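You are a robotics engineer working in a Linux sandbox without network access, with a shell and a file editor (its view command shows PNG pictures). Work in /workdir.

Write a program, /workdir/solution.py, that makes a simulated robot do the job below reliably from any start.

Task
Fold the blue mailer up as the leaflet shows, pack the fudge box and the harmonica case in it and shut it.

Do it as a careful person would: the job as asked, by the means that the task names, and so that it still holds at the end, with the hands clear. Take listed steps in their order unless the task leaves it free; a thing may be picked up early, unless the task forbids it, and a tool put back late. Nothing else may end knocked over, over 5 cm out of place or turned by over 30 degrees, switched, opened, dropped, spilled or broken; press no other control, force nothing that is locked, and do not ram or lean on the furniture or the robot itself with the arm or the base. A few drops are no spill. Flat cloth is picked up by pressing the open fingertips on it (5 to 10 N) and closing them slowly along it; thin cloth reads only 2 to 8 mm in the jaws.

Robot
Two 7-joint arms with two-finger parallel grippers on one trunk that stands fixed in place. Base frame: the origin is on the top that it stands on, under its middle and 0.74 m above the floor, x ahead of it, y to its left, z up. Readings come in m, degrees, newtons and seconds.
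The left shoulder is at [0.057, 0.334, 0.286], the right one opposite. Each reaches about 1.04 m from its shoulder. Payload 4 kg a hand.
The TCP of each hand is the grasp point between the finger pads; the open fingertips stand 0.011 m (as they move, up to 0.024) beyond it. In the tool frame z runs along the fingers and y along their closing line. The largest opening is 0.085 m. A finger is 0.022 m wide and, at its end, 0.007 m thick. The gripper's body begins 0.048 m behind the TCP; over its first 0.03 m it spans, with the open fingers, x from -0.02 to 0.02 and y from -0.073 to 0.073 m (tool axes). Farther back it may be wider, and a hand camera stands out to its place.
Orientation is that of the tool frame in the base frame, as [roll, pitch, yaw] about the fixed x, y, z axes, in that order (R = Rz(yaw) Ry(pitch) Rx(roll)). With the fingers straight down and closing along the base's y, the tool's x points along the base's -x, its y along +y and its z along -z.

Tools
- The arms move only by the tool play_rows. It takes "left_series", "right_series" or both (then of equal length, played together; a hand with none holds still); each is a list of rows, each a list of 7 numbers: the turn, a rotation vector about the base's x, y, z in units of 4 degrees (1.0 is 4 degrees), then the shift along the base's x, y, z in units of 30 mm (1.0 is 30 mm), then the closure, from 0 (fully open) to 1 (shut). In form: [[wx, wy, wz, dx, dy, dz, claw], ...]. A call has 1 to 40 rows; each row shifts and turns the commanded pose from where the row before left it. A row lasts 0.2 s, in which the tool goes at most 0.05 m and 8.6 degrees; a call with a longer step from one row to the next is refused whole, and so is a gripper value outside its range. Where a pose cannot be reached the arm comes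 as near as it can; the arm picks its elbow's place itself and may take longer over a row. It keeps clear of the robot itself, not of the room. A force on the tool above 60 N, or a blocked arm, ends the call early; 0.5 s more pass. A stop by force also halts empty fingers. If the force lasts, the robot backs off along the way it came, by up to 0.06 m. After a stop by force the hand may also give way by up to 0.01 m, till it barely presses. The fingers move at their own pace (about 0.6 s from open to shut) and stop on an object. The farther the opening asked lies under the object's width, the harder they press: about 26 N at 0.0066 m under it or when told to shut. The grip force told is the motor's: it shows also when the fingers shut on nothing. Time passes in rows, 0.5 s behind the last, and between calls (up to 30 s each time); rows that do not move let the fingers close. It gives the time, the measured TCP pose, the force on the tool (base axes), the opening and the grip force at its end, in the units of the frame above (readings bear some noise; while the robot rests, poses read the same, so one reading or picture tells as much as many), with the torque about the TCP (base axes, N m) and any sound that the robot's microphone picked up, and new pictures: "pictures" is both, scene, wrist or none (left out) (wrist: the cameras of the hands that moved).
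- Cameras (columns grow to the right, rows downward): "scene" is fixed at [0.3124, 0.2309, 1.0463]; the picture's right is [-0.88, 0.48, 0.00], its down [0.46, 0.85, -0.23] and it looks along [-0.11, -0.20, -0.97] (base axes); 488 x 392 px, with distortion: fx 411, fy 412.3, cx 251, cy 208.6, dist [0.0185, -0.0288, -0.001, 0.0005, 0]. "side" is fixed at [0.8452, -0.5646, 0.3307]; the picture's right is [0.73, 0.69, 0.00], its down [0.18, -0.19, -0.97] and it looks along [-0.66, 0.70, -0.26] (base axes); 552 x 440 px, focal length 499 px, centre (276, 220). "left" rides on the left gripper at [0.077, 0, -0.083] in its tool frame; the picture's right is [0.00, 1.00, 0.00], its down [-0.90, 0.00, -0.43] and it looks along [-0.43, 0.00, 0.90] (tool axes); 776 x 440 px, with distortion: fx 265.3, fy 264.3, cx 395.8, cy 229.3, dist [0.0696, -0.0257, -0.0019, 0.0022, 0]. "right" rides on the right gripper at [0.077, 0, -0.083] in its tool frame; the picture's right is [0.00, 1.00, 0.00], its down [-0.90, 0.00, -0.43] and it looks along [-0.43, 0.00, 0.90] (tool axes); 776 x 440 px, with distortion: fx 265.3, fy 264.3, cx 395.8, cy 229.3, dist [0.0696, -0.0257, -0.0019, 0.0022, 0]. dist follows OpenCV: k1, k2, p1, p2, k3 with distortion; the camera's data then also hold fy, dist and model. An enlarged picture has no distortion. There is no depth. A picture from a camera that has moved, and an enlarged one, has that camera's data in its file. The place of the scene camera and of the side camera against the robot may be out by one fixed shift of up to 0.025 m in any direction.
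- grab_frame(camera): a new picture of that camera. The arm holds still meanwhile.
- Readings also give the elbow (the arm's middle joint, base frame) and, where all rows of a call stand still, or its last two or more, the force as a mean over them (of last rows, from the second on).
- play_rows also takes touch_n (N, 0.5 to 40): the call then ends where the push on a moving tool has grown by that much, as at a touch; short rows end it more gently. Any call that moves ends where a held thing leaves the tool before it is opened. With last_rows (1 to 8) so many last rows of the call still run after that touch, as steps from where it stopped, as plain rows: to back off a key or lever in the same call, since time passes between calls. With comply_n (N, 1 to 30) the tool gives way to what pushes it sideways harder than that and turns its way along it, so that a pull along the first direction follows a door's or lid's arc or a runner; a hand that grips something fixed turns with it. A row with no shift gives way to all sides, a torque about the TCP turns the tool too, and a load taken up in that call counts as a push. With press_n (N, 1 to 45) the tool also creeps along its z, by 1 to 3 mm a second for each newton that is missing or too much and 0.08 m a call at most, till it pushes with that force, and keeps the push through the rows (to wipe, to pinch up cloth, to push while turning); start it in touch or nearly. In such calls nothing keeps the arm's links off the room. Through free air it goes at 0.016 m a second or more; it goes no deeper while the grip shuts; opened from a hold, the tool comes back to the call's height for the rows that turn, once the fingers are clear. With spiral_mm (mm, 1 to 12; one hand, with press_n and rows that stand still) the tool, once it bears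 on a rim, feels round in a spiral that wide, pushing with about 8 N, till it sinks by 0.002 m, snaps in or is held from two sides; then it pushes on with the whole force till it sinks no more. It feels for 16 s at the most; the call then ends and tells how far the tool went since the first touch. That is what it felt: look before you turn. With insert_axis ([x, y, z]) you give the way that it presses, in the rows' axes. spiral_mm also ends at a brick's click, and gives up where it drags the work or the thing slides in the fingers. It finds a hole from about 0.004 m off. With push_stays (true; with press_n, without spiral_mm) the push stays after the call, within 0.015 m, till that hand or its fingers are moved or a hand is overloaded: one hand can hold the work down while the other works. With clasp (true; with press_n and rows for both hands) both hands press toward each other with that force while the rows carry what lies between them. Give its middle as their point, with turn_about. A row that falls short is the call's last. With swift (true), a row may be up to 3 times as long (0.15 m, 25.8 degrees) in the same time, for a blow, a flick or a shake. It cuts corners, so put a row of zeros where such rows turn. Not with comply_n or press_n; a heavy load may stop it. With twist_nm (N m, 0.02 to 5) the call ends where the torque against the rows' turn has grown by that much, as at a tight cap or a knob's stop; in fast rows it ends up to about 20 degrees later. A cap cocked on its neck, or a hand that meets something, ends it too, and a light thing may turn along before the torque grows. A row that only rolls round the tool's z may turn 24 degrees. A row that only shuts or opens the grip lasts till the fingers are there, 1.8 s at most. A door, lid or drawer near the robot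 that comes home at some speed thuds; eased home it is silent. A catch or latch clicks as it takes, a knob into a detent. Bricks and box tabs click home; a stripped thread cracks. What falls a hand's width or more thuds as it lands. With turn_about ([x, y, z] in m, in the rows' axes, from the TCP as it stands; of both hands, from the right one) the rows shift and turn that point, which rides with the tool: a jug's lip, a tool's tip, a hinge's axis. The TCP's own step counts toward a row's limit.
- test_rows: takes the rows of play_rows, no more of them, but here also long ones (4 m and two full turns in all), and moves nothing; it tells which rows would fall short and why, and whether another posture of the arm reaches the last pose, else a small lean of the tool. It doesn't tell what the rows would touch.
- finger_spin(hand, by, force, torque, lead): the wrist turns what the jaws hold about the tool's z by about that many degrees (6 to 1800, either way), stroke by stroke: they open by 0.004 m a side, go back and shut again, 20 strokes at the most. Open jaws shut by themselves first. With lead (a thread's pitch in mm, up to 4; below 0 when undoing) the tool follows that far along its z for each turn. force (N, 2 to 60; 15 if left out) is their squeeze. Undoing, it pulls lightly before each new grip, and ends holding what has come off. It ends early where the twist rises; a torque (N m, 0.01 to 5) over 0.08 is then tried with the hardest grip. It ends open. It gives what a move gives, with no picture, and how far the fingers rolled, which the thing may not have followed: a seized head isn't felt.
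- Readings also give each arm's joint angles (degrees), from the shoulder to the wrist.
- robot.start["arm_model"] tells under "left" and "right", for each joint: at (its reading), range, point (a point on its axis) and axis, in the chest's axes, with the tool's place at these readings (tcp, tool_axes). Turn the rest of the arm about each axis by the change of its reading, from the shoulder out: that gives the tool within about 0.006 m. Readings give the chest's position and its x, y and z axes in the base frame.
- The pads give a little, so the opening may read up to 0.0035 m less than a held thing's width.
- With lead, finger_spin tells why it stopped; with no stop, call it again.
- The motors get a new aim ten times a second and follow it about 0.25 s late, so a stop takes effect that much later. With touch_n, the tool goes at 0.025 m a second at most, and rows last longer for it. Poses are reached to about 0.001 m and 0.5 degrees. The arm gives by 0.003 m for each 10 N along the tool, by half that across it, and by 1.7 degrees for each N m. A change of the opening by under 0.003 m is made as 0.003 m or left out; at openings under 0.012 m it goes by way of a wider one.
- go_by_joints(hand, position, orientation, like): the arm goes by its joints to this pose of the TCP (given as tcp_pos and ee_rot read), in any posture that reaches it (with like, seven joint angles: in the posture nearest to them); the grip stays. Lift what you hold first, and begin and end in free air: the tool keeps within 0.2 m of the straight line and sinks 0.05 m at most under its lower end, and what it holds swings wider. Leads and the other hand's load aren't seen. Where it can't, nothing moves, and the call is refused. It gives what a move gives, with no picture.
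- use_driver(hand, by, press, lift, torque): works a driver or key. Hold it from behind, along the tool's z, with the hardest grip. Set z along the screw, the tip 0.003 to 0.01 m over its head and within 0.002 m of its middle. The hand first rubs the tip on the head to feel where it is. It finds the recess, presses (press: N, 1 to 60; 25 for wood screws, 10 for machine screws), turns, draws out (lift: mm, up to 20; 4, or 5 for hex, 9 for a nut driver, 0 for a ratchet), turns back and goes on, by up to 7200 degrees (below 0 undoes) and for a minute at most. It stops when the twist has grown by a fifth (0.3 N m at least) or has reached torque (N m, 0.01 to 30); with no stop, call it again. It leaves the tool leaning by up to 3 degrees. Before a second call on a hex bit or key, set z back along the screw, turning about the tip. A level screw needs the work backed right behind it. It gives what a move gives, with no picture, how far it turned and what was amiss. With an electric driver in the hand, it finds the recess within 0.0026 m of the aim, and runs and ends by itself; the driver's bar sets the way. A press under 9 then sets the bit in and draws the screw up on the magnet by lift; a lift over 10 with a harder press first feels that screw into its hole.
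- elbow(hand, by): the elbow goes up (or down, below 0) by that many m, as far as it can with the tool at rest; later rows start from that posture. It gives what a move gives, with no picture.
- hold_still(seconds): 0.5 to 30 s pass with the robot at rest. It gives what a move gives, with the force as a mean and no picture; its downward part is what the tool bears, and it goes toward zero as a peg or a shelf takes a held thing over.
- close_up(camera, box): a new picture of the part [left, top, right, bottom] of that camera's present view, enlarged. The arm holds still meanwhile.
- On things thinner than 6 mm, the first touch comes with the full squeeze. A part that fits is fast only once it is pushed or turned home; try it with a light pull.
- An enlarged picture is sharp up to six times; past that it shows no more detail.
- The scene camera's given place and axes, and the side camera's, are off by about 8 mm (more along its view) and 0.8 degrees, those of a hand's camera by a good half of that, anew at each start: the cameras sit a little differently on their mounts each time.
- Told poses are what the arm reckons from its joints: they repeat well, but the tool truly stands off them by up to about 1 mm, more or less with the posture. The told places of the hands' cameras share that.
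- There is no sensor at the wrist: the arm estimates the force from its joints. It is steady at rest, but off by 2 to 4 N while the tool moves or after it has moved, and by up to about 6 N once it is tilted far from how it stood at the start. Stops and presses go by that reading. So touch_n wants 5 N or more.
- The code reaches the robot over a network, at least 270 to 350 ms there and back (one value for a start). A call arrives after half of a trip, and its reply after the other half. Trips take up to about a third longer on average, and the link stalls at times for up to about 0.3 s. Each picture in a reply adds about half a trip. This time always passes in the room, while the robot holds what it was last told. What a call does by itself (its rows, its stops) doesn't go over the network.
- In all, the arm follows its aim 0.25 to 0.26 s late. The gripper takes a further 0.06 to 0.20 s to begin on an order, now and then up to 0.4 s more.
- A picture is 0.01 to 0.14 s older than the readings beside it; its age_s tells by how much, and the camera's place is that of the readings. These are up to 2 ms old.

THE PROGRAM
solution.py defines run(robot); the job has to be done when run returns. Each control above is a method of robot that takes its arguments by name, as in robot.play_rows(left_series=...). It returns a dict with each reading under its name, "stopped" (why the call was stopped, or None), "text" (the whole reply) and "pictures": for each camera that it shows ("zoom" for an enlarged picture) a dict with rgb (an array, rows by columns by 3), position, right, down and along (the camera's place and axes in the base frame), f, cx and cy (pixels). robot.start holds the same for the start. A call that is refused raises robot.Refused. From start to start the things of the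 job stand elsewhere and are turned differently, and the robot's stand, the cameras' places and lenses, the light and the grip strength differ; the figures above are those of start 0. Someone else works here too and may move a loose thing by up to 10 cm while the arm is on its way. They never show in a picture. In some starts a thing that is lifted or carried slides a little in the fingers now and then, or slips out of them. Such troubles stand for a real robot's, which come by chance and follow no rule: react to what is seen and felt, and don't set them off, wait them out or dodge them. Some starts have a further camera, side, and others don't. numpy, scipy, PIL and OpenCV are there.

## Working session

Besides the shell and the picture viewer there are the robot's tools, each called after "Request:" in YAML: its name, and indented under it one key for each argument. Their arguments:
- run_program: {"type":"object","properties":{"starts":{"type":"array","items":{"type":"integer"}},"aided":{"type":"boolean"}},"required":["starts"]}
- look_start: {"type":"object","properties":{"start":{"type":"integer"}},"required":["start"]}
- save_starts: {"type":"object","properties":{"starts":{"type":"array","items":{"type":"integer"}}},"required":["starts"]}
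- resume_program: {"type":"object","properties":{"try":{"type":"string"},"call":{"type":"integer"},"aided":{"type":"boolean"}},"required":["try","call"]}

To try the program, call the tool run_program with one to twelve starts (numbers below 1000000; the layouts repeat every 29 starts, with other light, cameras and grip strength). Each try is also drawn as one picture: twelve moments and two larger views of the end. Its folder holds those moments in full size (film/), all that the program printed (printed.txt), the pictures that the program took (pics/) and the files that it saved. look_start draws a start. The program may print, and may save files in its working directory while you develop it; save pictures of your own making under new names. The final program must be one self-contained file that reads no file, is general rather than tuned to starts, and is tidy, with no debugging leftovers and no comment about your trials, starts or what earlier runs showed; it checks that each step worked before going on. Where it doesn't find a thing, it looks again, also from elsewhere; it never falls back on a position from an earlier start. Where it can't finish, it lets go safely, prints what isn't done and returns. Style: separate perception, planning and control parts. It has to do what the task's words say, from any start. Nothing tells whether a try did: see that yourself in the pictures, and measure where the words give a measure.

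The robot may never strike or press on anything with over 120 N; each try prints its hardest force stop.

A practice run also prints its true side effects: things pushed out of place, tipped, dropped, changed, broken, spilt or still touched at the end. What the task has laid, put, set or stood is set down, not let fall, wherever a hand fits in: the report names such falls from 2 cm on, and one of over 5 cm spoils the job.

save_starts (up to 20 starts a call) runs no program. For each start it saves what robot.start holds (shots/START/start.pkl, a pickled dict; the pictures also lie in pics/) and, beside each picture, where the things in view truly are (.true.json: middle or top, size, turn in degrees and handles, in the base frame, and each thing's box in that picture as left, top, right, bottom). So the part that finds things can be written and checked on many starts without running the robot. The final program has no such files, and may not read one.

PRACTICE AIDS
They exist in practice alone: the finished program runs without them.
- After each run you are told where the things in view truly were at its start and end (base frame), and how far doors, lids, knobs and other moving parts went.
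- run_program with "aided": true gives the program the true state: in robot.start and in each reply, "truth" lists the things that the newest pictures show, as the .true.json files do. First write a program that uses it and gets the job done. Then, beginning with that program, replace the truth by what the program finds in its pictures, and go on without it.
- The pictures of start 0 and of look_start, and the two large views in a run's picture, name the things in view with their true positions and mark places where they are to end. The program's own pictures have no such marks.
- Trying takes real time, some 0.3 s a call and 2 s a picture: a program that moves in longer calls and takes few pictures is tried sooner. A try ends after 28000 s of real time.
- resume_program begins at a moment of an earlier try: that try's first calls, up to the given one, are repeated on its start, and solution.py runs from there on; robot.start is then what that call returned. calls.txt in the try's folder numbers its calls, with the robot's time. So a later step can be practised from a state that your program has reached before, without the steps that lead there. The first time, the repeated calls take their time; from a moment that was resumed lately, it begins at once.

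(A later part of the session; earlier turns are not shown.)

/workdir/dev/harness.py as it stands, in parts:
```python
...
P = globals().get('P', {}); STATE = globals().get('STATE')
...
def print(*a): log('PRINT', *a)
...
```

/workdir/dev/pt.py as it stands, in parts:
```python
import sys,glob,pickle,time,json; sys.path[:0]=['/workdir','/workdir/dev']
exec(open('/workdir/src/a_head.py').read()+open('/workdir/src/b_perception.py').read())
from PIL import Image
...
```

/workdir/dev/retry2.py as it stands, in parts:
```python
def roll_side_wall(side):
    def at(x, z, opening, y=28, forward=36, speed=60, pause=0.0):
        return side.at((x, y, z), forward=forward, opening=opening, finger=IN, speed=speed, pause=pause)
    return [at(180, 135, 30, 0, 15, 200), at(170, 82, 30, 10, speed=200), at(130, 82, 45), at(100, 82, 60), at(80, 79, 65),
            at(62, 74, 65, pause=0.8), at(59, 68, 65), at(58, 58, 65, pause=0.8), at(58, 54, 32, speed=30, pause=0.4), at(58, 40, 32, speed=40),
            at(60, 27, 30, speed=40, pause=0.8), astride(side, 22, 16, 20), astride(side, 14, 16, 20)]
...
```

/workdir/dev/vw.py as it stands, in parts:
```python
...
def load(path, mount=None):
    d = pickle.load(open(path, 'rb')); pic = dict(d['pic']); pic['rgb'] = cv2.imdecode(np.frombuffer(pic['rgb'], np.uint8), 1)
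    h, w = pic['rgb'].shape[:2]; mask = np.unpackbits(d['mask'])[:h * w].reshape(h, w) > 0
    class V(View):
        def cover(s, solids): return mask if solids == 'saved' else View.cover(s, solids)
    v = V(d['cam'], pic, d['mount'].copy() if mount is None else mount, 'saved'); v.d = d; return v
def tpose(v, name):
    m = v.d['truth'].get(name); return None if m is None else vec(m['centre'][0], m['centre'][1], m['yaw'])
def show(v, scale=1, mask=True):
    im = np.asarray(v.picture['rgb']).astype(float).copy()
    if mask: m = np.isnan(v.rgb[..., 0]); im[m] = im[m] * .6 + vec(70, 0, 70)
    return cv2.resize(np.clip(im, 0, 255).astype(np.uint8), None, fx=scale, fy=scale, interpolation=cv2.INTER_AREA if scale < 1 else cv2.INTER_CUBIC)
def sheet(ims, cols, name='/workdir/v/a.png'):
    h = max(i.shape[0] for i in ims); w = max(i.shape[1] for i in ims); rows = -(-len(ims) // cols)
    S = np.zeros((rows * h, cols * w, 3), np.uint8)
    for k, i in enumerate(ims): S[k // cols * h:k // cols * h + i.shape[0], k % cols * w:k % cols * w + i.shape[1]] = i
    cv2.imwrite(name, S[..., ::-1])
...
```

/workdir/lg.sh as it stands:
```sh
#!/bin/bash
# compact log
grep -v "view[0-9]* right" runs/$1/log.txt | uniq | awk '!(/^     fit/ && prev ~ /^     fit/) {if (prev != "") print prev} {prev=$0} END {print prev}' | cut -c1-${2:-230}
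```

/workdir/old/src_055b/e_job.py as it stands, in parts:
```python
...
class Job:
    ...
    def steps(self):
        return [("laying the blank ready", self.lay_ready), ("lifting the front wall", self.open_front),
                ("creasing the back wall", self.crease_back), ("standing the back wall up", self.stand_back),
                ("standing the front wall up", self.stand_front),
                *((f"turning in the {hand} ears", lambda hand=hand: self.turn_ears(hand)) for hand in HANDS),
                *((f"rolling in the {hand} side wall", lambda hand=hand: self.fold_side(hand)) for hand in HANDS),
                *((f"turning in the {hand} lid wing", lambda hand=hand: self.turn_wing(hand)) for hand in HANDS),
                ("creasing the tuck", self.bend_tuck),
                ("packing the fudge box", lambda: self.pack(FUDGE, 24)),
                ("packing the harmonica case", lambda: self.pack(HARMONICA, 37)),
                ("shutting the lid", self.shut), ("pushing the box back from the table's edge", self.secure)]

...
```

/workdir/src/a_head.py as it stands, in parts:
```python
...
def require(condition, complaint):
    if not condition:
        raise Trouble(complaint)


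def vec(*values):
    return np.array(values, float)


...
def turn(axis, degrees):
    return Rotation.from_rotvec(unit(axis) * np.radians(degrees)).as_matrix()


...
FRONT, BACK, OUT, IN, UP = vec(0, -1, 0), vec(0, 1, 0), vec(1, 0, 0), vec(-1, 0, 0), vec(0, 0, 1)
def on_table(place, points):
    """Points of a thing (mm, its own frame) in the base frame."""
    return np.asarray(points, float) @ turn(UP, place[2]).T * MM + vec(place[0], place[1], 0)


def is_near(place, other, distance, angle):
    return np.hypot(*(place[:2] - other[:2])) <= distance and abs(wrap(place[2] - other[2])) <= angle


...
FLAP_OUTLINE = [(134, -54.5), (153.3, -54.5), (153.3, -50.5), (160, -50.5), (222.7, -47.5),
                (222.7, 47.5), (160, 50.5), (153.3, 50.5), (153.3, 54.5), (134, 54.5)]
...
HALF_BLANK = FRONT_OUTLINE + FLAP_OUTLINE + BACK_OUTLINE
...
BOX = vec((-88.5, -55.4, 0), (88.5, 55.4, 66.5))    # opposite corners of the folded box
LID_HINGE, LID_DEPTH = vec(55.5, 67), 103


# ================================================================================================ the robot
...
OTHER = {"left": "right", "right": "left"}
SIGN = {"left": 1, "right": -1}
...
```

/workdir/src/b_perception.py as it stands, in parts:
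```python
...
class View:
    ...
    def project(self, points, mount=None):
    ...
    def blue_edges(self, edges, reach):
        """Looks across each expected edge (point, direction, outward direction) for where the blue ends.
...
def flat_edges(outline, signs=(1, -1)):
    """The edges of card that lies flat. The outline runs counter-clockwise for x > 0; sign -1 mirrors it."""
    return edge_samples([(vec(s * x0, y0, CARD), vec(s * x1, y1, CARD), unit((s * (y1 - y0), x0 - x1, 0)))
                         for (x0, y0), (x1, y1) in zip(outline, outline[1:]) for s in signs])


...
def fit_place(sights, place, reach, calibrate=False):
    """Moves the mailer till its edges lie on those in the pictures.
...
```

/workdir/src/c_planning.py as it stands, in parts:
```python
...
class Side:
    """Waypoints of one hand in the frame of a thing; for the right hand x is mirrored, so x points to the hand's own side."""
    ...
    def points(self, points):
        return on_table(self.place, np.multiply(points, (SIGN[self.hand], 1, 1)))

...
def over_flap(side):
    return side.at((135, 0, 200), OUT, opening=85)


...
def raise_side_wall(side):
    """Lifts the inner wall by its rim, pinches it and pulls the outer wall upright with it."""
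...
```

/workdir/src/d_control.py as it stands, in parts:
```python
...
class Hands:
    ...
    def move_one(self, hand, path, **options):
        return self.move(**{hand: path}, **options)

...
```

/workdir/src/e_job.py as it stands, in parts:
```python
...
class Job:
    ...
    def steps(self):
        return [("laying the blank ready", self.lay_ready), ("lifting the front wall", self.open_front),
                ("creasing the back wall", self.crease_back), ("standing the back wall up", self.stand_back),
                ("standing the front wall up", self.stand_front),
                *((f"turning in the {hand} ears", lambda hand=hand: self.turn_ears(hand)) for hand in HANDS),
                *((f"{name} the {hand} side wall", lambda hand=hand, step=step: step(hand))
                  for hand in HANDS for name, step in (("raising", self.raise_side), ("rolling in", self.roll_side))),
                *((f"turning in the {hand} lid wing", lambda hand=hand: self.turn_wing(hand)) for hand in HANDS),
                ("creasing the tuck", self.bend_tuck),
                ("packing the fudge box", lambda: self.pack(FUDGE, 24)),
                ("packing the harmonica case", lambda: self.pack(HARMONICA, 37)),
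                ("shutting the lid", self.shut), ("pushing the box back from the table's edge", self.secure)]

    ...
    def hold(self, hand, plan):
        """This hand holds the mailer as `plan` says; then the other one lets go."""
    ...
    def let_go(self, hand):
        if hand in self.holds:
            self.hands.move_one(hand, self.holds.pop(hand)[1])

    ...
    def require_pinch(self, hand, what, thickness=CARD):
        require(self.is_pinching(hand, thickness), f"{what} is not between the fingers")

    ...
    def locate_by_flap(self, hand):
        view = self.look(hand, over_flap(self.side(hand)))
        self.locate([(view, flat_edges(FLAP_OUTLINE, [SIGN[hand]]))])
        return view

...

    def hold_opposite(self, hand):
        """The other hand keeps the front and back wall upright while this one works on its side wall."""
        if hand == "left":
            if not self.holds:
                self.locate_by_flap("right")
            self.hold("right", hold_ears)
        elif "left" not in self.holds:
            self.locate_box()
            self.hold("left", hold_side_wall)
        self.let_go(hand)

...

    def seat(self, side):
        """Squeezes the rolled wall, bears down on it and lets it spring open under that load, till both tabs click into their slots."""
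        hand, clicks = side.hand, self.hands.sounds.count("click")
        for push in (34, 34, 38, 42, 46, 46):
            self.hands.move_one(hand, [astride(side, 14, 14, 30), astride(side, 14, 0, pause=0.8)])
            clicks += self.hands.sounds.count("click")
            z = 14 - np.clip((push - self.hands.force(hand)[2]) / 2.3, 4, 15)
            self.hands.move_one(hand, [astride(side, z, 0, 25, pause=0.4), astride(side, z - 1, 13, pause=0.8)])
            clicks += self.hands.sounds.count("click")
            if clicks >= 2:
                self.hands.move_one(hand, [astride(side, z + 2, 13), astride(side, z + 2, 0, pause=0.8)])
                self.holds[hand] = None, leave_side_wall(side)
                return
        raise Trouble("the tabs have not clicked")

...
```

Request:
resume_program:
  try: "055_start68"
  call: 139
  aided: true

```text
start 68: the program ran to its end; ended at 567 s after 39 calls; force stops 1, the hardest at 64 N; side effects: none; picture: runs/060_start68/film.png
truly, at the start (base frame, m): blue mailer middle [0.257, 0.104, 0.002], turned 83.0 degrees; fudge box middle [0.096, -0.209, 0.011], turned 55.0 degrees; blue mailer inside top [0.253, 0.104, 0.003], turned 83.0 degrees; harmonica case middle [0.18, 0.355, 0.011], turned 180.0 degrees; blue mailer left front ear middle [0.328, -0.015, 0.002], turned to -0.0 degrees (shut 90.0, open 0.0); blue mailer front wall middle [0.342, 0.093, 0.002], turned to 0.0 degrees (shut 90.0, open 0.0); blue mailer left outer wall middle [0.242, -0.017, 0.002], turned to -0.0 degrees (shut 90.0, open 0.0); blue mailer left wall top middle [0.237, -0.052, 0.002], turned to 0.0 degrees (shut 90.0, open 0.0); blue mailer right front ear middle [0.355, 0.201, 0.002], turned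 to -0.0 degrees (shut 90.0, open 0.0); blue mailer left inner wall middle [0.233, -0.087, 0.002], turned to 0.0 degrees (shut 90.0, open 0.0); blue mailer right inner wall middle [0.281, 0.294, 0.002], turned to 0.0 degrees (shut 90.0, open 0.0); blue mailer left back ear middle [0.159, 0.006, 0.002], turned to 0.0 degrees (shut 90.0, open 0.0); blue mailer back wall middle [0.171, 0.114, 0.002], turned to -0.0 degrees (shut 90.0, open 0.0); blue mailer right outer wall middle [0.272, 0.224, 0.002], turned to -0.0 degrees (shut 90.0, open 0.0); blue mailer right wall top middle [0.276, 0.259, 0.002], turned to 0.0 degrees (shut 90.0, open 0.0); blue mailer right back ear middle [0.186, 0.222, 0.002], turned to 0.0 degrees (shut 90.0, open 0.0)
truly, at the end (base frame, m): blue mailer middle [0.265, 0.013, 0.002], turned 85.0 degrees; fudge box middle [0.267, -0.32, 0.011], turned 4.0 degrees; blue mailer inside top [0.261, 0.013, 0.003], turned 85.0 degrees; harmonica case middle [0.254, 0.377, 0.011], turned -168.0 degrees; blue mailer tuck flap middle [0.15, 0.022, 0.19], turned to 0.9 degrees (shut 90.0, open 0.0); blue mailer right lid wing middle [0.185, 0.121, 0.114], turned to 4.9 degrees (shut 90.0, open 0.0); blue mailer left lid wing middle [0.167, -0.08, 0.113], turned to -0.3 degrees (shut 90.0, open 0.0); blue mailer right inner wall middle [0.273, 0.115, 0.076], turned to 71.6 degrees (shut 90.0, open 0.0); blue mailer lid middle [0.175, 0.02, 0.113], turned to -0.8 degrees (shut 90.0, open 0.0); blue mailer right back ear middle [0.232, 0.103, 0.038], turned to 86.0 degrees (shut 90.0, open 0.0); blue mailer right front ear middle [0.306, 0.098, 0.035], turned to 81.9 degrees (shut 90.0, open 0.0); blue mailer right outer wall middle [0.274, 0.121,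 0.027], turned to 52.4 degrees (shut 90.0, open 0.0); blue mailer left front ear middle [0.291, -0.077, 0.035], turned to 83.4 degrees (shut 90.0, open 0.0); blue mailer left back ear middle [0.217, -0.07, 0.038], turned to 86.6 degrees (shut 90.0, open 0.0); blue mailer front wall middle [0.322, 0.008, 0.034], turned to 83.7 degrees (shut 90.0, open 0.0); blue mailer back wall middle [0.201, 0.018, 0.033], turned to 72.4 degrees (shut 90.0, open 0.0)
truly, parts that move: blue mailer left front ear turns from 90 (shut) to 0 (open) degrees: -0 at the start, -0 to 90.3 on the way, 83.4 at the end; blue mailer front wall turns from 90 (shut) to 0 (open) degrees: 0 at the start, 0 to 91.4 on the way, 83.7 at the end; blue mailer left outer wall turns from 90 (shut) to 0 (open) degrees: -0 at the start, -0 to 0.3 on the way, -0 at the end; blue mailer left wall top turns from 90 (shut) to 0 (open) degrees: 0 at the start, 0 to 0.4 on the way, 0.4 at the end; blue mailer right front ear turns from 90 (shut) to 0 (open) degrees: -0 at the start, -0 to 136.2 on the way, 81.9 at the end; blue mailer left inner wall turns from 90 (shut) to 0 (open) degrees: 0 at the start, 0 to 0.4 on the way, 0.3 at the end; blue mailer right inner wall turns from 90 (shut) to 0 (open) degrees: 0 at the start, 0 to 114 on the way, 71.6 at the end; blue mailer left back ear turns from 90 (shut) to 0 (open) degrees: 0 at the start, 0 to 89.6 on the way, 86.6 at the end
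```

```bash
cd /workdir && ./lg.sh 060_start68 200
```

```text
  #132 t=481 L l[-1,0,-4]w53.2 r[-3,2,3]w3.2 M=269,15,2/85/0 BW=68 FW=91 RIW=72 RLW=5 RWT=26
  #134 t=487 R l[0,0,0]w85.2 r[-3,2,-2]w28.0 M=269,15,2/85/0 FW=84
  #137 view1 left M=269,15,2/85/0 RBE=83 ROW=51
     fit (268.7,14.5,84.7) share 0.96 err(-0.3,-0.5,-0.3)
  #141 t=506 L l[-1,-2,7]w2.8 r[-2,0,0]w85.2 M=266,15,2/86/0 
     fit (266.7,13.9,85.5) share 0.96 err(0.7,-1.1,-0.5)
  #144 t=511 R l[0,-1,8]w2.8 r[-3,1,-1]w50.0 M=267,15,2/86/0 
  #145 t=512 R l[0,-1,8]w2.8 r[-2,1,-2]w50.0 M=267,15,2/86/0 
  #146 t=514 R l[0,-2,8]w3.2 r[-4,2,-2]w2.8 M=267,14,2/86/1 
  #147 t=517 R l[-1,-1,8]w3.2 r[-14,-1,32]w2.8 M=267,14,2/86/0 BW=73
  #148 t=520 R l[2,-1,8]w3.2 r[-8,0,10]w30.4 M=269,13,2/87/0 LFE=71
  #149 t=521 R l[1,1,5]w3.2 r[-3,0,-1]w30.0 M=268,14,2/86/0 LFE=78
  #150 t=523 R l[2,-1,8]w2.8 r[-3,3,-1]w3.2 M=268,14,2/86/0 LFE=90
  #151 t=525 R l[-2,1,9]w3.6 r[3,-3,30]w3.2 M=268,14,2/85/0 FW=89 RFE=85
  #152 t=529 R l[2,1,9]w2.8 r[-2,2,11]w30.8 M=267,14,2/85/0 FW=86 LFE=83 RFE=82
  #153 t=531 R l[1,1,10]w3.2 r[4,0,11]w30.8 M=266,15,2/85/0 
  #154 t=534 R l[0,1,9]w3.2 r[-1,0,12]w2.8 M=266,15,2/85/0 LFE=89
  #155 t=535 R l[-1,1,7]w3.2 r[-5,-3,51]w2.8 M=266,15,2/85/0 
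== 8 rolling in the left side wall #155 t=535
  #156 t=540 L l[0,0,-1]w85.2 r[-5,-3,51]w2.8 M=266,15,2/85/0 
  #157 t=542 L l[1,0,0]w59.6 r[-5,-3,51]w2.8 M=266,15,2/85/0 
  #158 t=543 L l[2,1,-1]w84.8 r[-5,-2,50]w2.8 M=266,15,2/85/0 
  #159 t=544 L l[3,4,1]w85.2 r[-5,-2,50]w2.8 M=266,15,2/85/0 RBE=90 RIW=83 ROW=55 RWT=31
  #160 t=546 L l[2,4,2]w85.2 r[-5,-2,50]w2.8 M=266,15,2/85/0 RBE=138 RFE=88 RIW=80 ROW=82
  #161 t=547 L l[-2,4,5]w76.0 r[-5,-2,49]w2.8 M=266,15,2/85/0 RBE=142 ROW=88
  #162 t=549 L l[0,5,8]w66.0 r[-5,-2,50]w2.8 M=266,15,2/85/0 RBE=146
  #163 t=550 L l[-3,-1,20]w57.2 r[-4,-2,50]w2.8 M=266,15,2/85/0 RFE=91 ROW=90
  #164 t=551 L l[-3,-3,36]w48.0 r[-5,-2,50]w2.8 M=266,15,1/85/0 RFE=101
  #165 t=553 L l[-5,-9,49]w44.8 r[-4,-2,50]w2.8 M=266,15,1/85/0 RFE=126 RIW=90 RWT=20
   #166 play_rows: stopped in row 2 (left hand): the force on the tool passed its limit at 64 N (the readings are from after the stop); the commanded pose is now the measured one
  #166 t=554 L l[3,5,9]w39.2 r[-3,0,3]w2.8 M=266,14,2/85/0 RFE=136 RIW=101 ROW=93 RWT=9
PRINT Trouble in rolling in the left side wall: stopped in row 2 (left hand): the force on the tool passed its limit at 64 N (the readings are from after the stop)
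  #167 t=559 L l[1,2,-1]w64.4 r[-4,1,3]w2.8 M=265,15,2/85/0 RIW=72
  #169 t=565 R l[-1,-1,-2]w85.2 r[-3,0,-1]w28.0 M=265,13,2/85/0 LFE=83
PRINT Not done: rolling in the left side wall, raising the right side wall, rolling in the right side wall.
== end M=265,13,2/85/0 FW=84 LBE=87 LFE=83 RBE=86 RFE=82 RIW=72 RLW=5 ROW=52 RWT=25
```

```bash
cd /workdir && python3 - <<'E'
s=open('src/e_job.py').read()
a=s[s.index('    def hold_opposite'):s.index('    def seat')]
s=s.replace(a,'''    def brace(self):
        """The right hand sets the front and back wall upright by their ears and keeps them so."""
        if not self.holds:
            self.locate_by_flap("left")
            self.hold("left", hold_flap_root)
            self.locate_by_flap("right")
        expected = self.place
        self.hold("right", hold_ears)
        self.locate_by_flap("left")
        require(is_near(self.place, expected, 0.005, 2), "the mailer has slipped in the hold")

    def fold_side(self, hand):
        if hand == "left":
            self.brace()
        else:
            if "left" not in self.holds:
                self.locate_by_flap("right")
                self.hold("left", hold_side_wall)
            self.let_go("right")
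            self.locate_by_flap("right")
        side = self.side(hand)
        to_pinch, upright = raise_side_wall(side)
        self.hands.move_one(hand, to_pinch)
        self.require_pinch(hand, "the inner wall")
        self.hands.move_one(hand, upright + roll_side_wall(side))
        self.seat(side)

''')
a="""                *((f"{name} the {hand} side wall", lambda hand=hand, step=step: step(hand))
                  for hand in HANDS for name, step in (("raising", self.raise_side), ("rolling in", self.roll_side))),
"""
assert a in s
s=s.replace(a,"""                *((f"rolling in the {hand} side wall", lambda hand=hand: self.fold_side(hand)) for hand in HANDS),
""")
open('src/e_job.py','w').write(s)
E
for f in runs/052_* runs/055_*; do echo -n "$(basename $f) "; awk '/== 6/{s=1} s&&/     fit/{print $2; n++} /== 8/{exit}' $f/log.txt | sed -n '2,3p' | tr '\n' ' '; echo; done; cat dev/plan.py
```

```text
052_start29 (271.1,10.6,89.5) (271.4,10.7,89.6) 
052_start33 (268.2,10.5,90.4) (269.8,10.0,90.5) 
052_start38 (272.3,9.5,91.0) (272.9,10.2,90.9) 
052_start44 (273.1,8.8,89.6) (273.4,9.6,89.5) 
052_start50 
052_start53 (269.1,10.3,90.1) (270.6,10.9,90.1) 
055_start60 (269.9,9.0,89.8) (269.7,9.4,90.0) 
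055_start62 (269.3,11.2,90.0) (269.5,11.5,89.6) 
055_start64 (270.6,10.3,90.3) (271.1,10.2,90.3) 
055_start66 
055_start68 (270.1,9.9,90.0) (265.5,9.9,86.8) 
055_start69 
055_start71 (271.2,10.6,90.4) (272.1,10.5,90.0) 
055_start74 (269.5,11.1,90.0) (270.7,9.4,90.0) 
055_start76 (270.0,10.5,90.0) (270.8,10.5,90.5) 
055_start77 (271.1,9.6,89.4) (271.5,9.9,89.5) 
055_start80 (270.7,9.5,90.0) (267.4,10.3,89.5) 
055_start83 (271.2,4.1,90.1) (272.3,9.5,90.8) 
exec(open('/workdir/dev/vw.py').read().split("if __name__")[0])
import json, time
def layout(n):
    T = {}
    for f in glob.glob(f'/workdir/shots/{n}/pics/000_*.true.json'): T.update({x['name']: x for x in json.load(open(f))['things']})
    g = lambda k: vec(*T[k]['centre'][:2], T[k]['yaw'])
    return g('blue mailer'), {FUDGE: g('fudge box'), HARMONICA: g('harmonica case')}, 0.235 if n == 21 else 0.32 if n in (4, 6, 11, 13, 15, 16) else 0.37
fm = lambda p: f'({p[0]*1000:.0f},{p[1]*1000:.0f},{p[2]:.0f})'
if __name__ == '__main__':
  for n in range(29):
    place, items, edge = layout(n); room = Room(place, edge); out = []; t = time.time()
    for item in ITEMS:
        hand = hand_beside(items[item]); side = Side(work_place(edge), hand)
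        w = next(ways_to_shift({hand: {h: waiting(Side(side.place, h)) for h in HANDS}}, item, items[item], staging_place(side), edge, np.vstack([STAND, box_balls(side.place)])), None)
        gap = room.gap(item, items[item]); s = f'{item.name[:1]}{fm(items[item])} gap {gap*1000:.0f} handy {w and w.lean}'
        if w is None or w.lean > 30 or gap < .008:
            goal = next((p for p in parking_places(hand, edge) if room.gap(item, p) > 0.015), None)
            ws = [next(ways_to_shift({h: {h: survey_pose(h, 0), OTHER[h]: aside(OTHER[h])}}, item, items[item], goal, edge, STAND), None) for h in (hand, OTHER[hand])]
            s += f' PARK {fm(goal)} ' + ' '.join(f'{w.hand[0]}{w.lean}/{w.place[2]:.0f}>{w.goal[2]:.0f}' if w else 'FAIL' for w in ws)
        out.append(s)
    print(n, ' | '.join(out), '%.1fs' % (time.time() - t))
```

```bash
cd /workdir && python3 - <<'E'
s=open('src/e_job.py').read()
a='''        expected = self.place
        self.hold("right", hold_ears)
        self.locate_by_flap("left")
        require(is_near(self.place, expected, 0.005, 2), "the mailer has slipped in the hold")
'''
assert a in s
s=s.replace(a,'''        before = self.side("right").points(EARS_MEET)
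        self.hold("right", hold_ears)
        self.locate_by_flap("left")
        require(abs(self.side("right").points(EARS_MEET) - before)[0] < 0.006, "the mailer has slipped in the hold")
''')
open('src/e_job.py','w').write(s)
s=open('src/a_head.py').read()
s=s.replace("LID_HINGE, LID_DEPTH = vec(55.5, 67), 103\n","LID_HINGE, LID_DEPTH = vec(55.5, 67), 103\nEARS_MEET = vec(85.5, 0, 0)\n")
open('src/a_head.py','w').write(s)
E
grep -h -m1 "mounts" runs/052_*/log.txt runs/055_*/log.txt | sed 's/.*mounts//; s/ q .*//'; ./lg.sh 055_start83 150 | grep "fit\|==" | sed -n 12,50p
```

```text
 {'left': [-2.1, -1.8, -10.6, -11.9, 4.0, 0.0], 'right': [3.5, -5.7, 8.7, 2.8, -1.2, 0.2]}
 {'left': [-3.4, -2.1, 0.9, 1.9, 4.0, -7.3], 'right': [1.5, -0.5, 13.6, 1.9, 0.9, -8.9]}
 {'left': [-2.0, -1.7, -3.7, -0.6, 3.8, -7.6], 'right': [1.3, -1.8, 8.0, -0.9, 2.9, -4.3]}
 {'left': [0.8, -1.1, 4.3, 3.3, -1.7, 1.4], 'right': [1.3, 0.4, -7.1, 5.2, -5.1, 14.0]}
 {'left': [2.7, 3.8, -0.4, 4.0, 1.1, -1.7], 'right': [5.1, -0.6, 5.2, 3.5, -10.2, 4.3]}
 {'left': [-0.1, 0.9, -4.4, 2.7, -0.2, 2.6], 'right': [3.8, 1.8, -2.4, 2.6, 1.1, 4.9]}
 {'left': [3.1, -1.1, 5.2, 1.5, 4.2, -9.4], 'right': [-6.1, -4.9, 6.4, -5.1, -3.4, 1.7]}
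 {'left': [0.7, -0.3, 0.1, -1.8, 1.0, -10.9], 'right': [2.8, -2.4, -2.9, -0.4, 3.4, -3.9]}
 {'left': [1.3, -0.4, 1.2, -2.4, -5.9, -0.3], 'right': [-2.4, 1.8, 3.0, 4.3, 7.9, 1.3]}
 {'left': [-1.5, 6.5, 1.6, 10.5, 9.9, -1.2], 'right': [-2.3, 3.7, -4.2, -3.5, -0.9, -1.2]}
 {'left': [0.4, -1.8, -15.3, -2.7, -0.6, -0.9], 'right': [2.2, -0.1, -2.3, -5.5, 3.1, 4.6]}
 {'left': [-3.4, -1.1, 1.7, 3.2, -6.7, -7.8], 'right': [3.3, -1.4, -6.5, -0.8, -3.4, 4.1]}
 {'left': [-1.9, -2.7, -4.8, -5.8, -0.1, 9.6], 'right': [-1.8, 1.7, 0.9, -0.2, 3.0, 0.7]}
 {'left': [0.4, -1.7, -0.7, -3.5, 0.5, -6.9], 'right': [1.9, -7.2, 12.0, 4.4, -0.8, 4.8]}
 {'left': [-1.1, 0.6, -7.7, -2.2, -5.3, -0.2], 'right': [-0.5, -0.6, -4.3, 3.9, -0.3, 11.4]}
 {'left': [-0.9, 3.6, 9.5, -5.7, -5.9, -0.5], 'right': [0.1, -1.1, 10.2, 11.0, -6.0, 8.9]}
 {'left': [1.4, 4.0, 9.9, -3.4, -2.0, 2.2], 'right': [-7.4, -1.9, 5.3, 4.6, -10.2, 0.0]}
 {'left': [-0.8, -5.4, 9.1, 6.6, 1.4, 2.6], 'right': [-2.6, 5.2, 18.7, -5.9, -0.4, 0.0]}
     fit (270.5,10.6,89.9) share 1.00 err(-0.5,2.6,-0.1)
== 3 standing the back wall up #99 t=280
     fit (272.0,10.3,90.2) share 1.00 err(1.0,2.3,0.2)
== 4 standing the front wall up #104 t=309
     fit (271.3,10.4,90.0) share 1.00 err(0.3,2.4,0.0)
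== 5 turning in the left ears #110 t=335
     fit (271.7,10.5,90.2) share 1.00 err(0.7,2.5,0.2)
     fit (271.2,10.8,89.9) share 1.00 err(-0.8,2.8,-0.1)
== 6 turning in the right ears #119 t=378
     fit (271.1,4.2,90.0) share 1.00 err(-0.9,-3.8,-0.0)
     fit (271.2,4.1,90.1) share 0.98 err(-0.8,-3.9,0.1)
== 7 rolling in the left side wall #131 t=431
     fit (272.3,9.5,90.8) share 1.00 err(-0.7,2.5,-0.2)
== 8 rolling in the right side wall #145 t=499
     fit (273.1,2.3,91.4) share 0.96 err(0.1,-3.7,0.4)
== 9 turning in the left lid wing #157 t=552
     fit (270.8,4.2,90.9) share 0.58 err(1.8,1.2,-0.1)
== 10 turning in the right lid wing #168 t=587
== 11 creasing the tuck #175 t=616
== 12 packing the fudge box #178 t=636
     fit (269.5,5.0,90.6) share 0.60 err(1.5,1.0,0.6)
== 13 packing the harmonica case #207 t=694
     fit (264.9,5.0,90.5) share 0.61 err(0.9,1.0,0.5)
== 14 shutting the lid #231 t=747
     fit (264.6,5.2,90.5) share 0.60 err(0.6,1.2,0.5)
     fit (267.5,3.7,91.9) share 0.59 err(1.5,0.7,-0.1)
== 15 pushing the box back from the table's edge #243 t=788
== end #243 t=788 M=266,3,2/92/0 LBE=90 LFE=90 LIW=91 LLW=100 LOW=90 LWT=89 RBE=90 RFE=90 RIW=88 RLW=100 ROW=90 RWT=92 {'fudge box': [0.27, -0.001, 0.
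```

```bash
cd /workdir && python3 - <<'E'
import pickle,glob,numpy as np
for f in sorted(glob.glob('runs/055_*')+glob.glob('runs/052_*')):
    T=pickle.load(open(f+'/view006.pkl','rb'))['truth']
    m=T['blue mailer']; c=np.array(m['centre']); s=''
    for n in ('left inner wall','right inner wall','tuck flap','lid','front wall'):
        if n in T: s+=f" {n[:7]} {np.linalg.norm((np.array(T[n]['centre'])-c)[:2])*1000:.1f} {T[n].get('size')}"
    print(f[5:],m.get('size'),T['fudge box'].get('size') if 'fudge box' in T else '',s)
E
```

```text
052_start29 [0.176, 0.108, 0.003] [0.115, 0.05, 0.021]  left in 192.2 None right i 192.2 None front w 86.0 None
052_start33 [0.176, 0.108, 0.003] [0.115, 0.05, 0.021]  left in 192.8 None right i 191.9 None front w 86.3 None
052_start38 [0.176, 0.108, 0.003] [0.115, 0.05, 0.021]  left in 192.4 None right i 192.3 None front w 86.6 None
052_start44 [0.176, 0.108, 0.003] [0.115, 0.05, 0.021]  left in 191.4 None right i 192.4 None front w 86.0 None
052_start50 [0.176, 0.108, 0.003] [0.115, 0.05, 0.021]  left in 192.1 None right i 192.1 None front w 86.1 None
052_start53 [0.176, 0.108, 0.003] [0.115, 0.05, 0.021]  left in 192.0 None right i 192.0 None front w 86.3 None
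055_start60 [0.176, 0.108, 0.003] [0.115, 0.05, 0.021]  left in 192.3 None right i 192.0 None front w 86.7 None
055_start62 [0.176, 0.108, 0.003] [0.115, 0.05, 0.021]  left in 192.8 None right i 191.9 None front w 86.3 None
055_start64 [0.176, 0.108, 0.003] [0.115, 0.05, 0.021]  left in 192.1 None right i 192.1 None front w 86.1 None
055_start66 [0.176, 0.108, 0.003] [0.115, 0.05, 0.021]  left in 191.6 None right i 192.5 None tuck fl 252.5 None lid 171.0 None front w 86.0 None
055_start68 [0.176, 0.108, 0.003] [0.115, 0.05, 0.021]  left in 192.5 None right i 191.5 None front w 85.7 None
055_start69 [0.176, 0.108, 0.003] [0.115, 0.05, 0.021]  left in 191.8 None right i 191.8 None front w 85.8 None
055_start71 [0.176, 0.108, 0.003] [0.115, 0.05, 0.021]  left in 192.4 None right i 192.4 None front w 86.1 None
055_start74 [0.176, 0.108, 0.003] [0.115, 0.05, 0.021]  left in 191.2 None right i 192.2 None front w 85.9 None
055_start76 [0.176, 0.108, 0.003] [0.115, 0.05, 0.021]  left in 192.2 None right i 192.2 None front w 86.1 None
055_start77 [0.176, 0.108, 0.003] [0.115, 0.05, 0.021]  left in 192.6 None right i 191.7 None lid 171.6 None front w 86.3 None
055_start80 [0.176, 0.108, 0.003] [0.115, 0.05, 0.021]  left in 192.3 None right i 191.4 None lid 171.7 None front w 85.9 None
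055_start83 [0.176, 0.108, 0.003] [0.115, 0.05, 0.021]  left in 192.1 None right i 192.1 None front w 86.0 None
```

```bash
cd /workdir && cat > dev/cal.py <<'E'
"""calibration experiments on saved views"""
import os; os.environ['OMP_NUM_THREADS']='1'; os.environ['OPENBLAS_NUM_THREADS']='1'
exec(open('/workdir/dev/vw.py').read().split("if __name__")[0])
import re, warnings; warnings.simplefilter('ignore'); cv2.setNumThreads(1)
from multiprocessing import Pool
def survey_views(folder):
    V=[load(f) for f in sorted(glob.glob(folder+'/view*.pkl'))]
    L=[k for k,v in enumerate(V) if 'laying' in v.d['tag']]
    return V, V[L[-1]-6:L[-1]]
if __name__=='__main__':
    V,S=survey_views('/workdir/runs/'+sys.argv[1]); ims=[]
    for v in S:
        im=show(v,1,False); M=tpose(v,'blue mailer'); v.mount=V[-1 if V[-1].camera==v.camera else -2].mount
        im=cv2.resize(im,None,fx=2,fy=2,interpolation=cv2.INTER_CUBIC)
        e=flat_edges(HALF_BLANK); uv=v.project(on_table(M,e[0]))
        for p in uv: cv2.circle(im,tuple(np.round(p*2+.5).astype(int).tolist()),1,(255,0,0),-1)
        ims.append(im[:660,300:1300])
    sheet([ims[0],ims[1],ims[4],ims[5]],2)
E
python3 dev/cal.py 055_start83
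```

```text
(no output)
```

View /workdir/v/a.png

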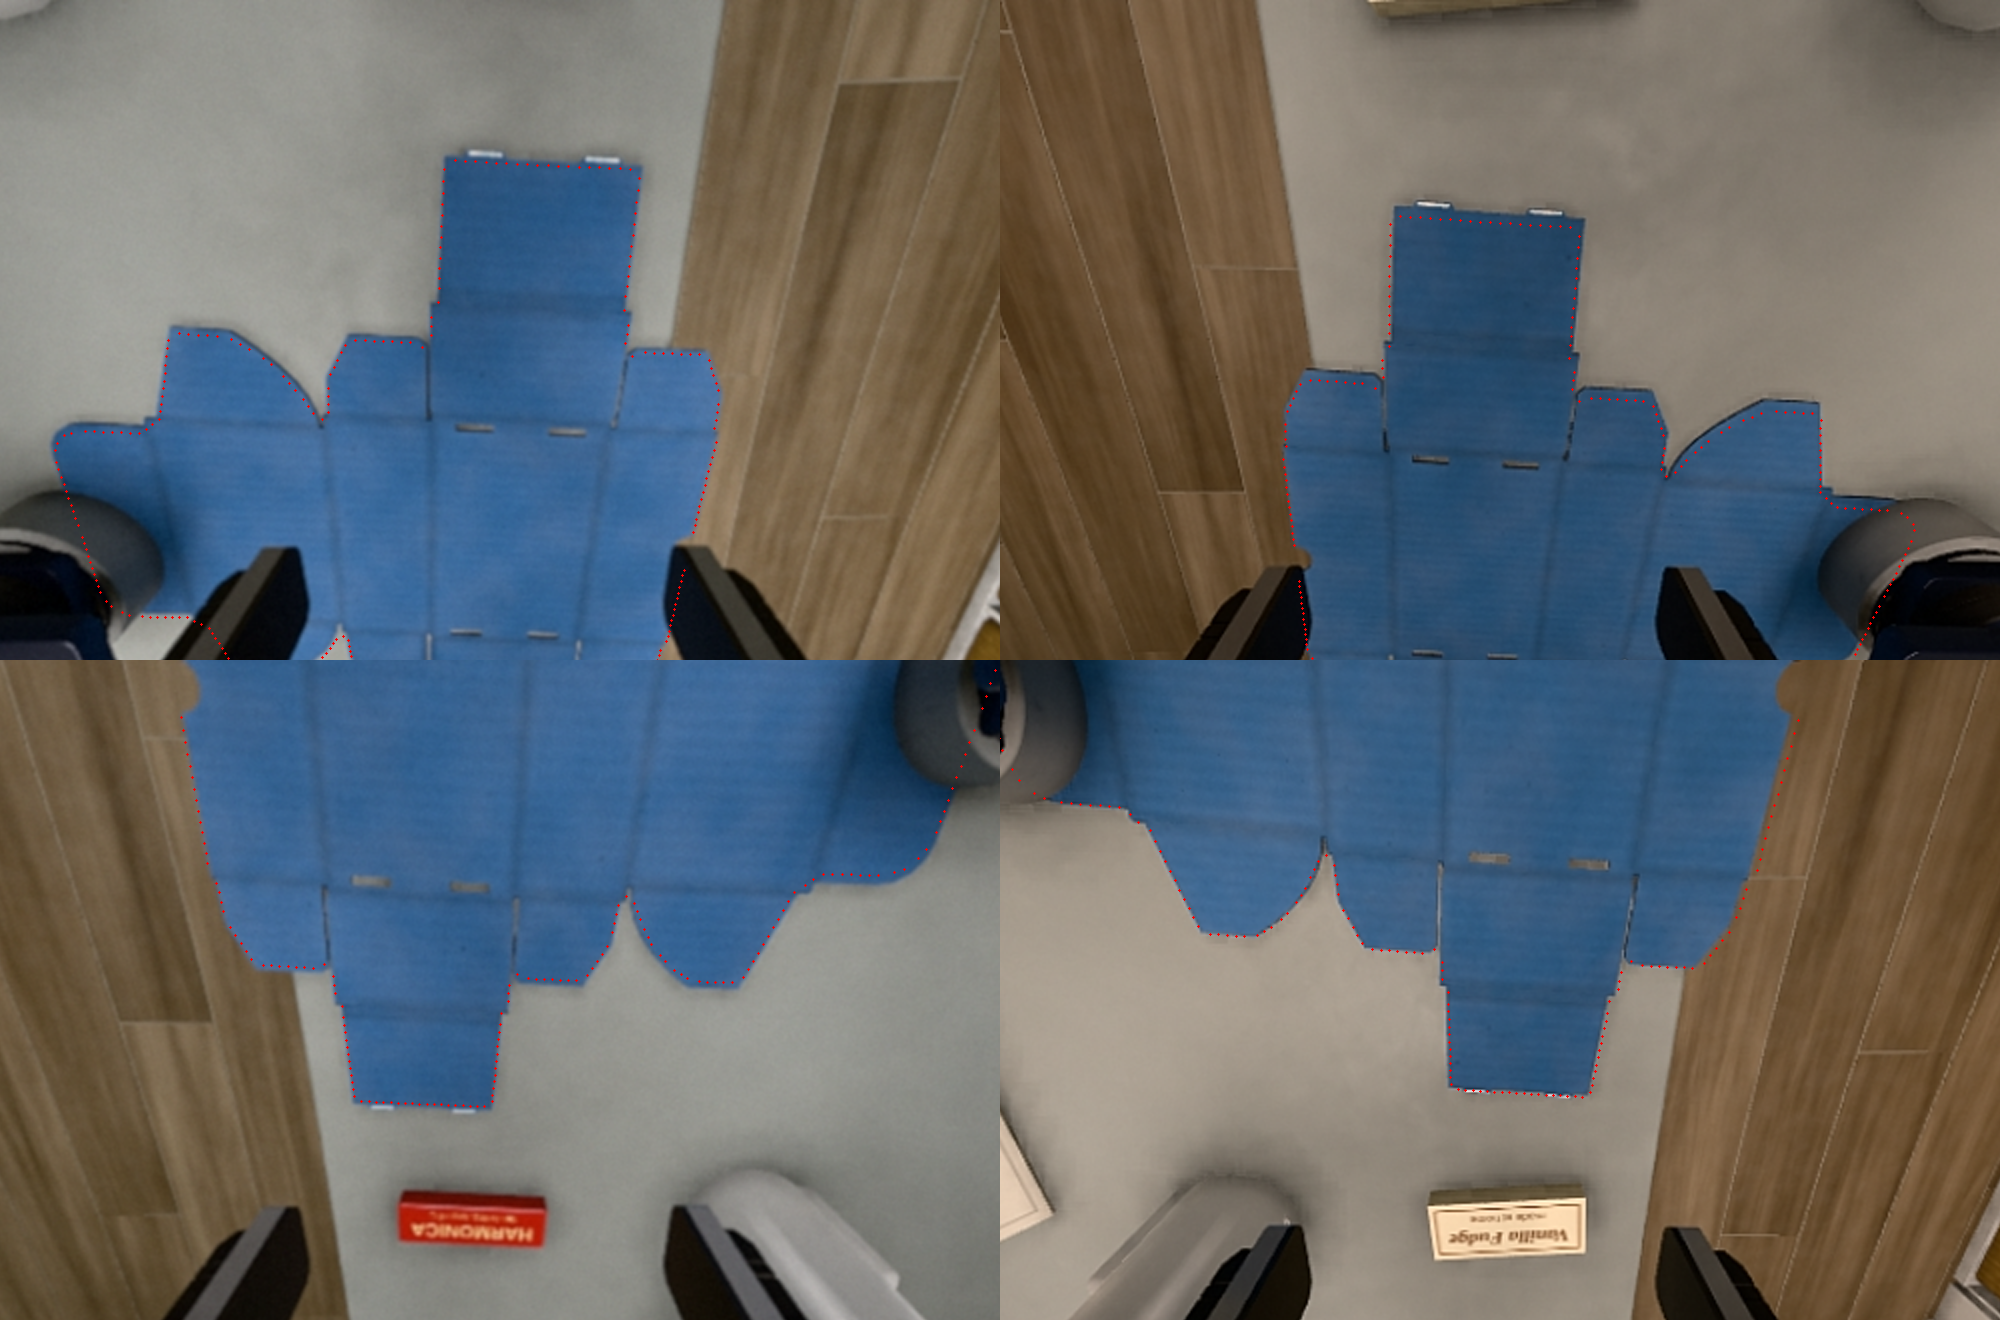

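```bash
cd /workdir && cat > dev/cal2.py <<'E'
exec(open('/workdir/dev/cal.py').read().split("if __name__=='__main__':\n    V,S")[0])
def one(folder):
    global MOUNT_SPREAD
    V,S=survey_views(folder); out=os.path.basename(folder)
    if not any('ears' in v.d['tag'] for v in V): return out
    for spread,reaches in VARIANTS:
        MOUNT_SPREAD=np.array(spread)
        mounts={h:np.zeros(6) for h in HANDS}
        for v in V:
            if v.camera in HANDS: v.mount=mounts[v.camera]
        sights=[(v,flat_edges(HALF_BLANK)) for v in S]; p,_=fit_place(sights,tpose(S[0],'blue mailer')+(.004,-.004,1),.02)
        for r in reaches: p,sh=fit_place(sights,p,r,True)
        F={h:[] for h in HANDS}
        for v in V:
            if v.d['place'] is None or v.camera not in HANDS or not re.search('ears|rolling',v.d['tag']): continue
            if np.linalg.norm(v.d['poses'][v.camera]['p']-over_flap(Side(v.d['place'],v.camera)).p)<.012 and abs(v.d['truth'][OTHER[v.camera]+' outer wall'].get('now',0))<3:
                M=tpose(v,'blue mailer'); s=[(v,flat_edges(FLAP_OUTLINE,[SIGN[v.camera]]))]; q,_=fit_place(s,M,.008); F[v.camera].append((q-M)[:2]*1000)
        out+=f' | {sh:.2f} '+' '.join('(%.1f,%.1f)z%.0f'%(*np.mean(F[h],0),mounts[h][2]*1000) for h in HANDS)
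    return out
VARIANTS=eval(sys.argv[1])
if __name__=='__main__':
    fs=sorted(f for a in sys.argv[2:] for f in glob.glob('/workdir/runs/'+a))
    with Pool(2) as P:
        for l in P.imap(one,fs): print(l,flush=True)
E
time python3 dev/cal2.py "[((.003,.003,.004,.006,.006,.006),[.008]),((.004,.004,.008,.007,.007,.007),[.016]),((.004,.004,.008,.007,.007,.007),[.025,.008])]" "052_*" "055_*"
```

```text
052_start29 | 0.98 (0.8,0.8)z-11 (0.4,0.1)z8 | 0.98 (0.8,0.8)z-11 (0.5,0.1)z8 | 0.98 (0.7,0.8)z-11 (0.4,0.1)z8
052_start33 | 0.98 (0.5,-0.6)z0 (0.1,-0.2)z14 | 0.98 (0.5,-0.6)z0 (0.2,-0.2)z14 | 0.98 (0.5,-0.6)z0 (0.2,-0.2)z14
052_start38 | 0.97 (0.1,1.2)z-4 (1.4,1.0)z5 | 0.97 (0.1,1.2)z-4 (1.5,1.0)z5 | 0.97 (0.1,1.2)z-4 (1.5,1.0)z5
052_start44 | 0.95 (-0.2,1.0)z2 (0.7,0.9)z-7 | 0.95 (-0.3,1.0)z2 (0.7,0.9)z-7 | 0.95 (-0.3,1.0)z2 (0.7,0.9)z-7
052_start50
052_start53 | 0.97 (-0.1,0.2)z-5 (-0.5,-0.0)z-2 | 0.97 (-0.1,0.2)z-5 (-0.5,-0.0)z-2 | 0.97 (-0.1,0.2)z-5 (-0.6,-0.0)z-2
055_start60 | 0.88 (-0.5,0.8)z4 (-0.0,0.2)z5 | 0.88 (-0.5,0.8)z4 (-0.0,0.2)z5 | 0.88 (-0.5,0.8)z4 (-0.0,0.2)z5
055_start62 | 0.95 (-0.9,0.8)z0 (-0.5,0.1)z-4 | 0.94 (-0.9,0.8)z0 (-0.5,0.1)z-4 | 0.94 (-0.9,0.8)z0 (-0.5,0.1)z-4
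055_start64 | 0.95 (-0.0,0.6)z1 (-0.2,0.2)z2 | 0.95 (-0.0,0.6)z1 (-0.2,0.2)z2 | 0.95 (-0.0,0.6)z1 (-0.2,0.2)z2
055_start66
055_start68 | 0.95 (0.2,-0.3)z-15 (-0.3,-0.3)z-4 | 0.95 (0.3,-0.3)z-15 (-0.3,-0.3)z-4 | 0.96 (0.2,-0.3)z-15 (-0.3,-0.3)z-4
055_start69
055_start71 | 0.96 (-0.1,-0.9)z-5 (-0.8,-1.3)z0 | 0.96 (-0.1,-0.9)z-5 (-0.9,-1.3)z0 | 0.96 (-0.1,-0.9)z-5 (-0.9,-1.3)z0
055_start74 | 0.98 (-0.1,-1.0)z-1 (-0.3,0.1)z12 | 0.98 (-0.2,-1.0)z-1 (-0.3,0.2)z12 | 0.98 (-0.1,-1.0)z-1 (-0.4,0.1)z12
055_start76 | 0.95 (0.2,0.7)z-8 (-0.2,0.4)z-6 | 0.95 (0.2,0.7)z-8 (-0.2,0.4)z-6 | 0.95 (0.2,0.7)z-8 (-0.2,0.4)z-6
055_start77 | 0.84 (0.9,1.1)z9 (0.5,0.9)z8 | 0.84 (0.9,1.1)z9 (0.4,0.9)z8 | 0.84 (0.9,1.1)z9 (0.5,0.9)z8
055_start80 | 0.90 (-0.3,1.8)z8 (-0.3,0.7)z4 | 0.90 (-0.3,1.8)z8 (-0.2,0.7)z4 | 0.90 (-0.3,1.8)z8 (-0.3,0.7)z4
055_start83 | 0.82 (-0.4,2.7)z8 (-0.2,1.7)z18 | 0.81 (-0.5,2.7)z8 (-0.4,1.6)z17 | 0.82 (-0.4,2.7)z8 (-0.6,1.8)z18
real	0m36.752s
user	1m1.627s
sys	0m0.946s
```

```bash
cd /workdir && cat > dev/cal3.py <<'E'
exec(open('/workdir/dev/cal.py').read().split("if __name__=='__main__':\n    V,S")[0])
E_=flat_edges(HALF_BLANK)
def run(folder):
    V,S=survey_views(folder); M=tpose(S[0],'blue mailer'); out=[os.path.basename(folder)]
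    for h in HANDS:
        W=[v for v in S if v.camera==h]; base=dict(W[0].picture); mount=np.zeros(6)
        def setp(x,keys):
            mount[:]=x[:6]
            for v in W:
                v.mount=mount; p=dict(zip(keys,x[6:])); d=list(base['dist']); d[0]+=p.get('k1',0); d[1]+=p.get('k2',0)
                v.picture.update(f=base['f']*(1+p.get('f',0)),fy=base['fy']*(1+p.get('f',0)+p.get('a',0)),cx=base['cx']+p.get('cx',0)*300,cy=base['cy']+p.get('cy',0)*300,dist=d)
            return dict(zip(keys,x[6:])).get('b',0)*100
        s=f'  {h} f={base["f"]:.0f} k={base["dist"][:2]}'
        for keys in ([],['b'],['f'],['f','b'],['f','cx','cy','b'],['f','a','cx','cy','k1','k2','b']):
            x=np.zeros(6+len(keys))
            for reach in (.02,.012,.008,.005,.003,.003):
                setp(x,keys); F=[v.blue_edges((on_table(M,E_[0]),*(E_[1:]@turn(UP,M[2]).T)),reach) for v in W]
                def res(x):
                    b=setp(x,keys); return np.concatenate([np.sum((v.project(on_table(M,E_[0][f[0]]))-f[1][f[0]])*f[2][f[0]],1)+b for v,f in zip(W,F)]+[x/.02])
                r=least_squares(res,x,loss='cauchy',f_scale=max(.7,200*reach),x_scale=.005); x=r.x
            e=np.abs(res(x)[:-len(x)]); s+=f' | {np.median(e):.2f} z{x[2]*1000:.0f} '+','.join(f'{k}{v*100:.1f}' for k,v in zip(keys,x[6:]))
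        out.append(s)
    return '\n'.join(out)
if __name__=='__main__':
    with Pool(2) as P:
        for l in P.imap(run,['/workdir/runs/055_start%d'%k for k in (83,77,60,80,68,74)]): print(l,flush=True)
E
python3 dev/cal3.py
```

```text
055_start83
  left f=265 k=[ 0.07  -0.026] | 0.73 z8  | 0.40 z11 b1.1 | 0.61 z-0 f-2.5 | 0.35 z5 f-1.8,b1.0 | 0.32 z4 f-1.9,cx-0.3,cy-0.0,b1.0 | 0.31 z5 f-1.5,a-0.2,cx-0.4,cy0.1,k10.4,k2-0.3,b0.9
  right f=265 k=[ 0.07  -0.026] | 0.62 z20  | 0.35 z23 b1.0 | 0.65 z13 f-2.0 | 0.33 z21 f-0.6,b0.9 | 0.41 z16 f-1.6,cx-0.3,cy-0.3,b1.0 | 0.32 z17 f-0.9,a-0.5,cx-0.5,cy-0.0,k1-0.5,k20.4,b0.8
055_start77
  left f=265 k=[ 0.07  -0.026] | 0.55 z8  | 0.38 z11 b1.0 | 0.52 z5 f-1.0 | 0.38 z10 f-0.2,b1.0 | 0.36 z10 f-0.1,cx-0.2,cy0.2,b0.9 | 0.34 z11 f0.1,a-0.2,cx-0.2,cy0.3,k10.3,k2-0.1,b0.8
  right f=265 k=[ 0.07  -0.026] | 0.68 z9  | 0.28 z12 b1.0 | 0.67 z5 f-1.2 | 0.28 z11 f-0.3,b1.0 | 0.28 z11 f-0.4,cx-0.1,cy-0.1,b1.0 | 0.26 z10 f-0.6,a0.2,cx0.1,cy-0.1,k1-0.7,k20.3,b1.0
055_start60
  left f=265 k=[ 0.07  -0.026] | 0.41 z4  | 0.24 z6 b0.7 | 0.41 z2 f-0.6 | 0.23 z5 f-0.2,b0.7 | 0.23 z5 f-0.4,cx-0.1,cy-0.2,b0.7 | 0.23 z4 f-0.7,a0.1,cx0.1,cy-0.4,k10.2,k20.0,b0.7
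  right f=265 k=[ 0.07  -0.026] | 0.59 z6  | 0.29 z8 b0.9 | 0.58 z3 f-0.8 | 0.28 z10 f0.4,b1.0 | 0.28 z9 f0.2,cx0.1,cy-0.2,b1.0 | 0.29 z9 f0.0,a0.1,cx0.0,cy-0.3,k10.2,k2-0.1,b1.0
055_start80
  left f=265 k=[ 0.07  -0.026] | 0.75 z8  | 0.55 z13 b1.2 | 0.68 z-0 f-2.8 | 0.39 z2 f-2.8,b1.0 | 0.39 z1 f-3.1,cx0.1,cy-0.2,b1.0 | 0.29 z5 f-1.4,a-0.8,cx0.1,cy0.3,k10.2,k20.0,b0.8
  right f=265 k=[ 0.07  -0.026] | 0.30 z5  | 0.24 z6 b0.4 | 0.32 z7 f0.7 | 0.25 z9 f0.8,b0.4 | 0.24 z9 f0.8,cx-0.3,cy-0.1,b0.4 | 0.24 z10 f1.2,a-0.1,cx-0.4,cy-0.0,k1-0.2,k20.3,b0.4
055_start68
  left f=265 k=[ 0.07  -0.026] | 0.50 z-15  | 0.36 z-14 b0.4 | 0.48 z-17 f-0.6 | 0.37 z-15 f-0.5,b0.4 | 0.36 z-16 f-0.5,cx-0.1,cy-0.1,b0.4 | 0.35 z-15 f-0.4,a-0.2,cx0.3,cy-0.1,k11.0,k2-0.3,b0.4
  right f=265 k=[ 0.07  -0.026] | 0.51 z-4  | 0.25 z-2 b0.8 | 0.49 z-5 f-0.3 | 0.24 z-1 f0.5,b0.8 | 0.23 z0 f0.6,cx-0.2,cy0.1,b0.8 | 0.23 z1 f0.7,a-0.0,cx-0.3,cy0.1,k10.1,k20.1,b0.8
055_start74
  left f=265 k=[ 0.07  -0.026] | 0.26 z-1  | 0.27 z-0 b0.3 | 0.26 z1 f0.6 | 0.27 z2 f0.6,b0.3 | 0.27 z3 f0.8,cx-0.1,cy0.2,b0.3 | 0.26 z4 f1.0,a-0.1,cx0.1,cy0.2,k10.2,k20.2,b0.3
  right f=265 k=[ 0.07  -0.026] | 0.29 z12  | 0.27 z13 b0.2 | 0.28 z15 f1.0 | 0.29 z15 f0.9,b0.2 | 0.27 z15 f0.8,cx-0.2,cy-0.1,b0.2 | 0.28 z16 f0.8,a-0.0,cx-0.3,cy-0.2,k10.4,k2-0.0,b0.2
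```

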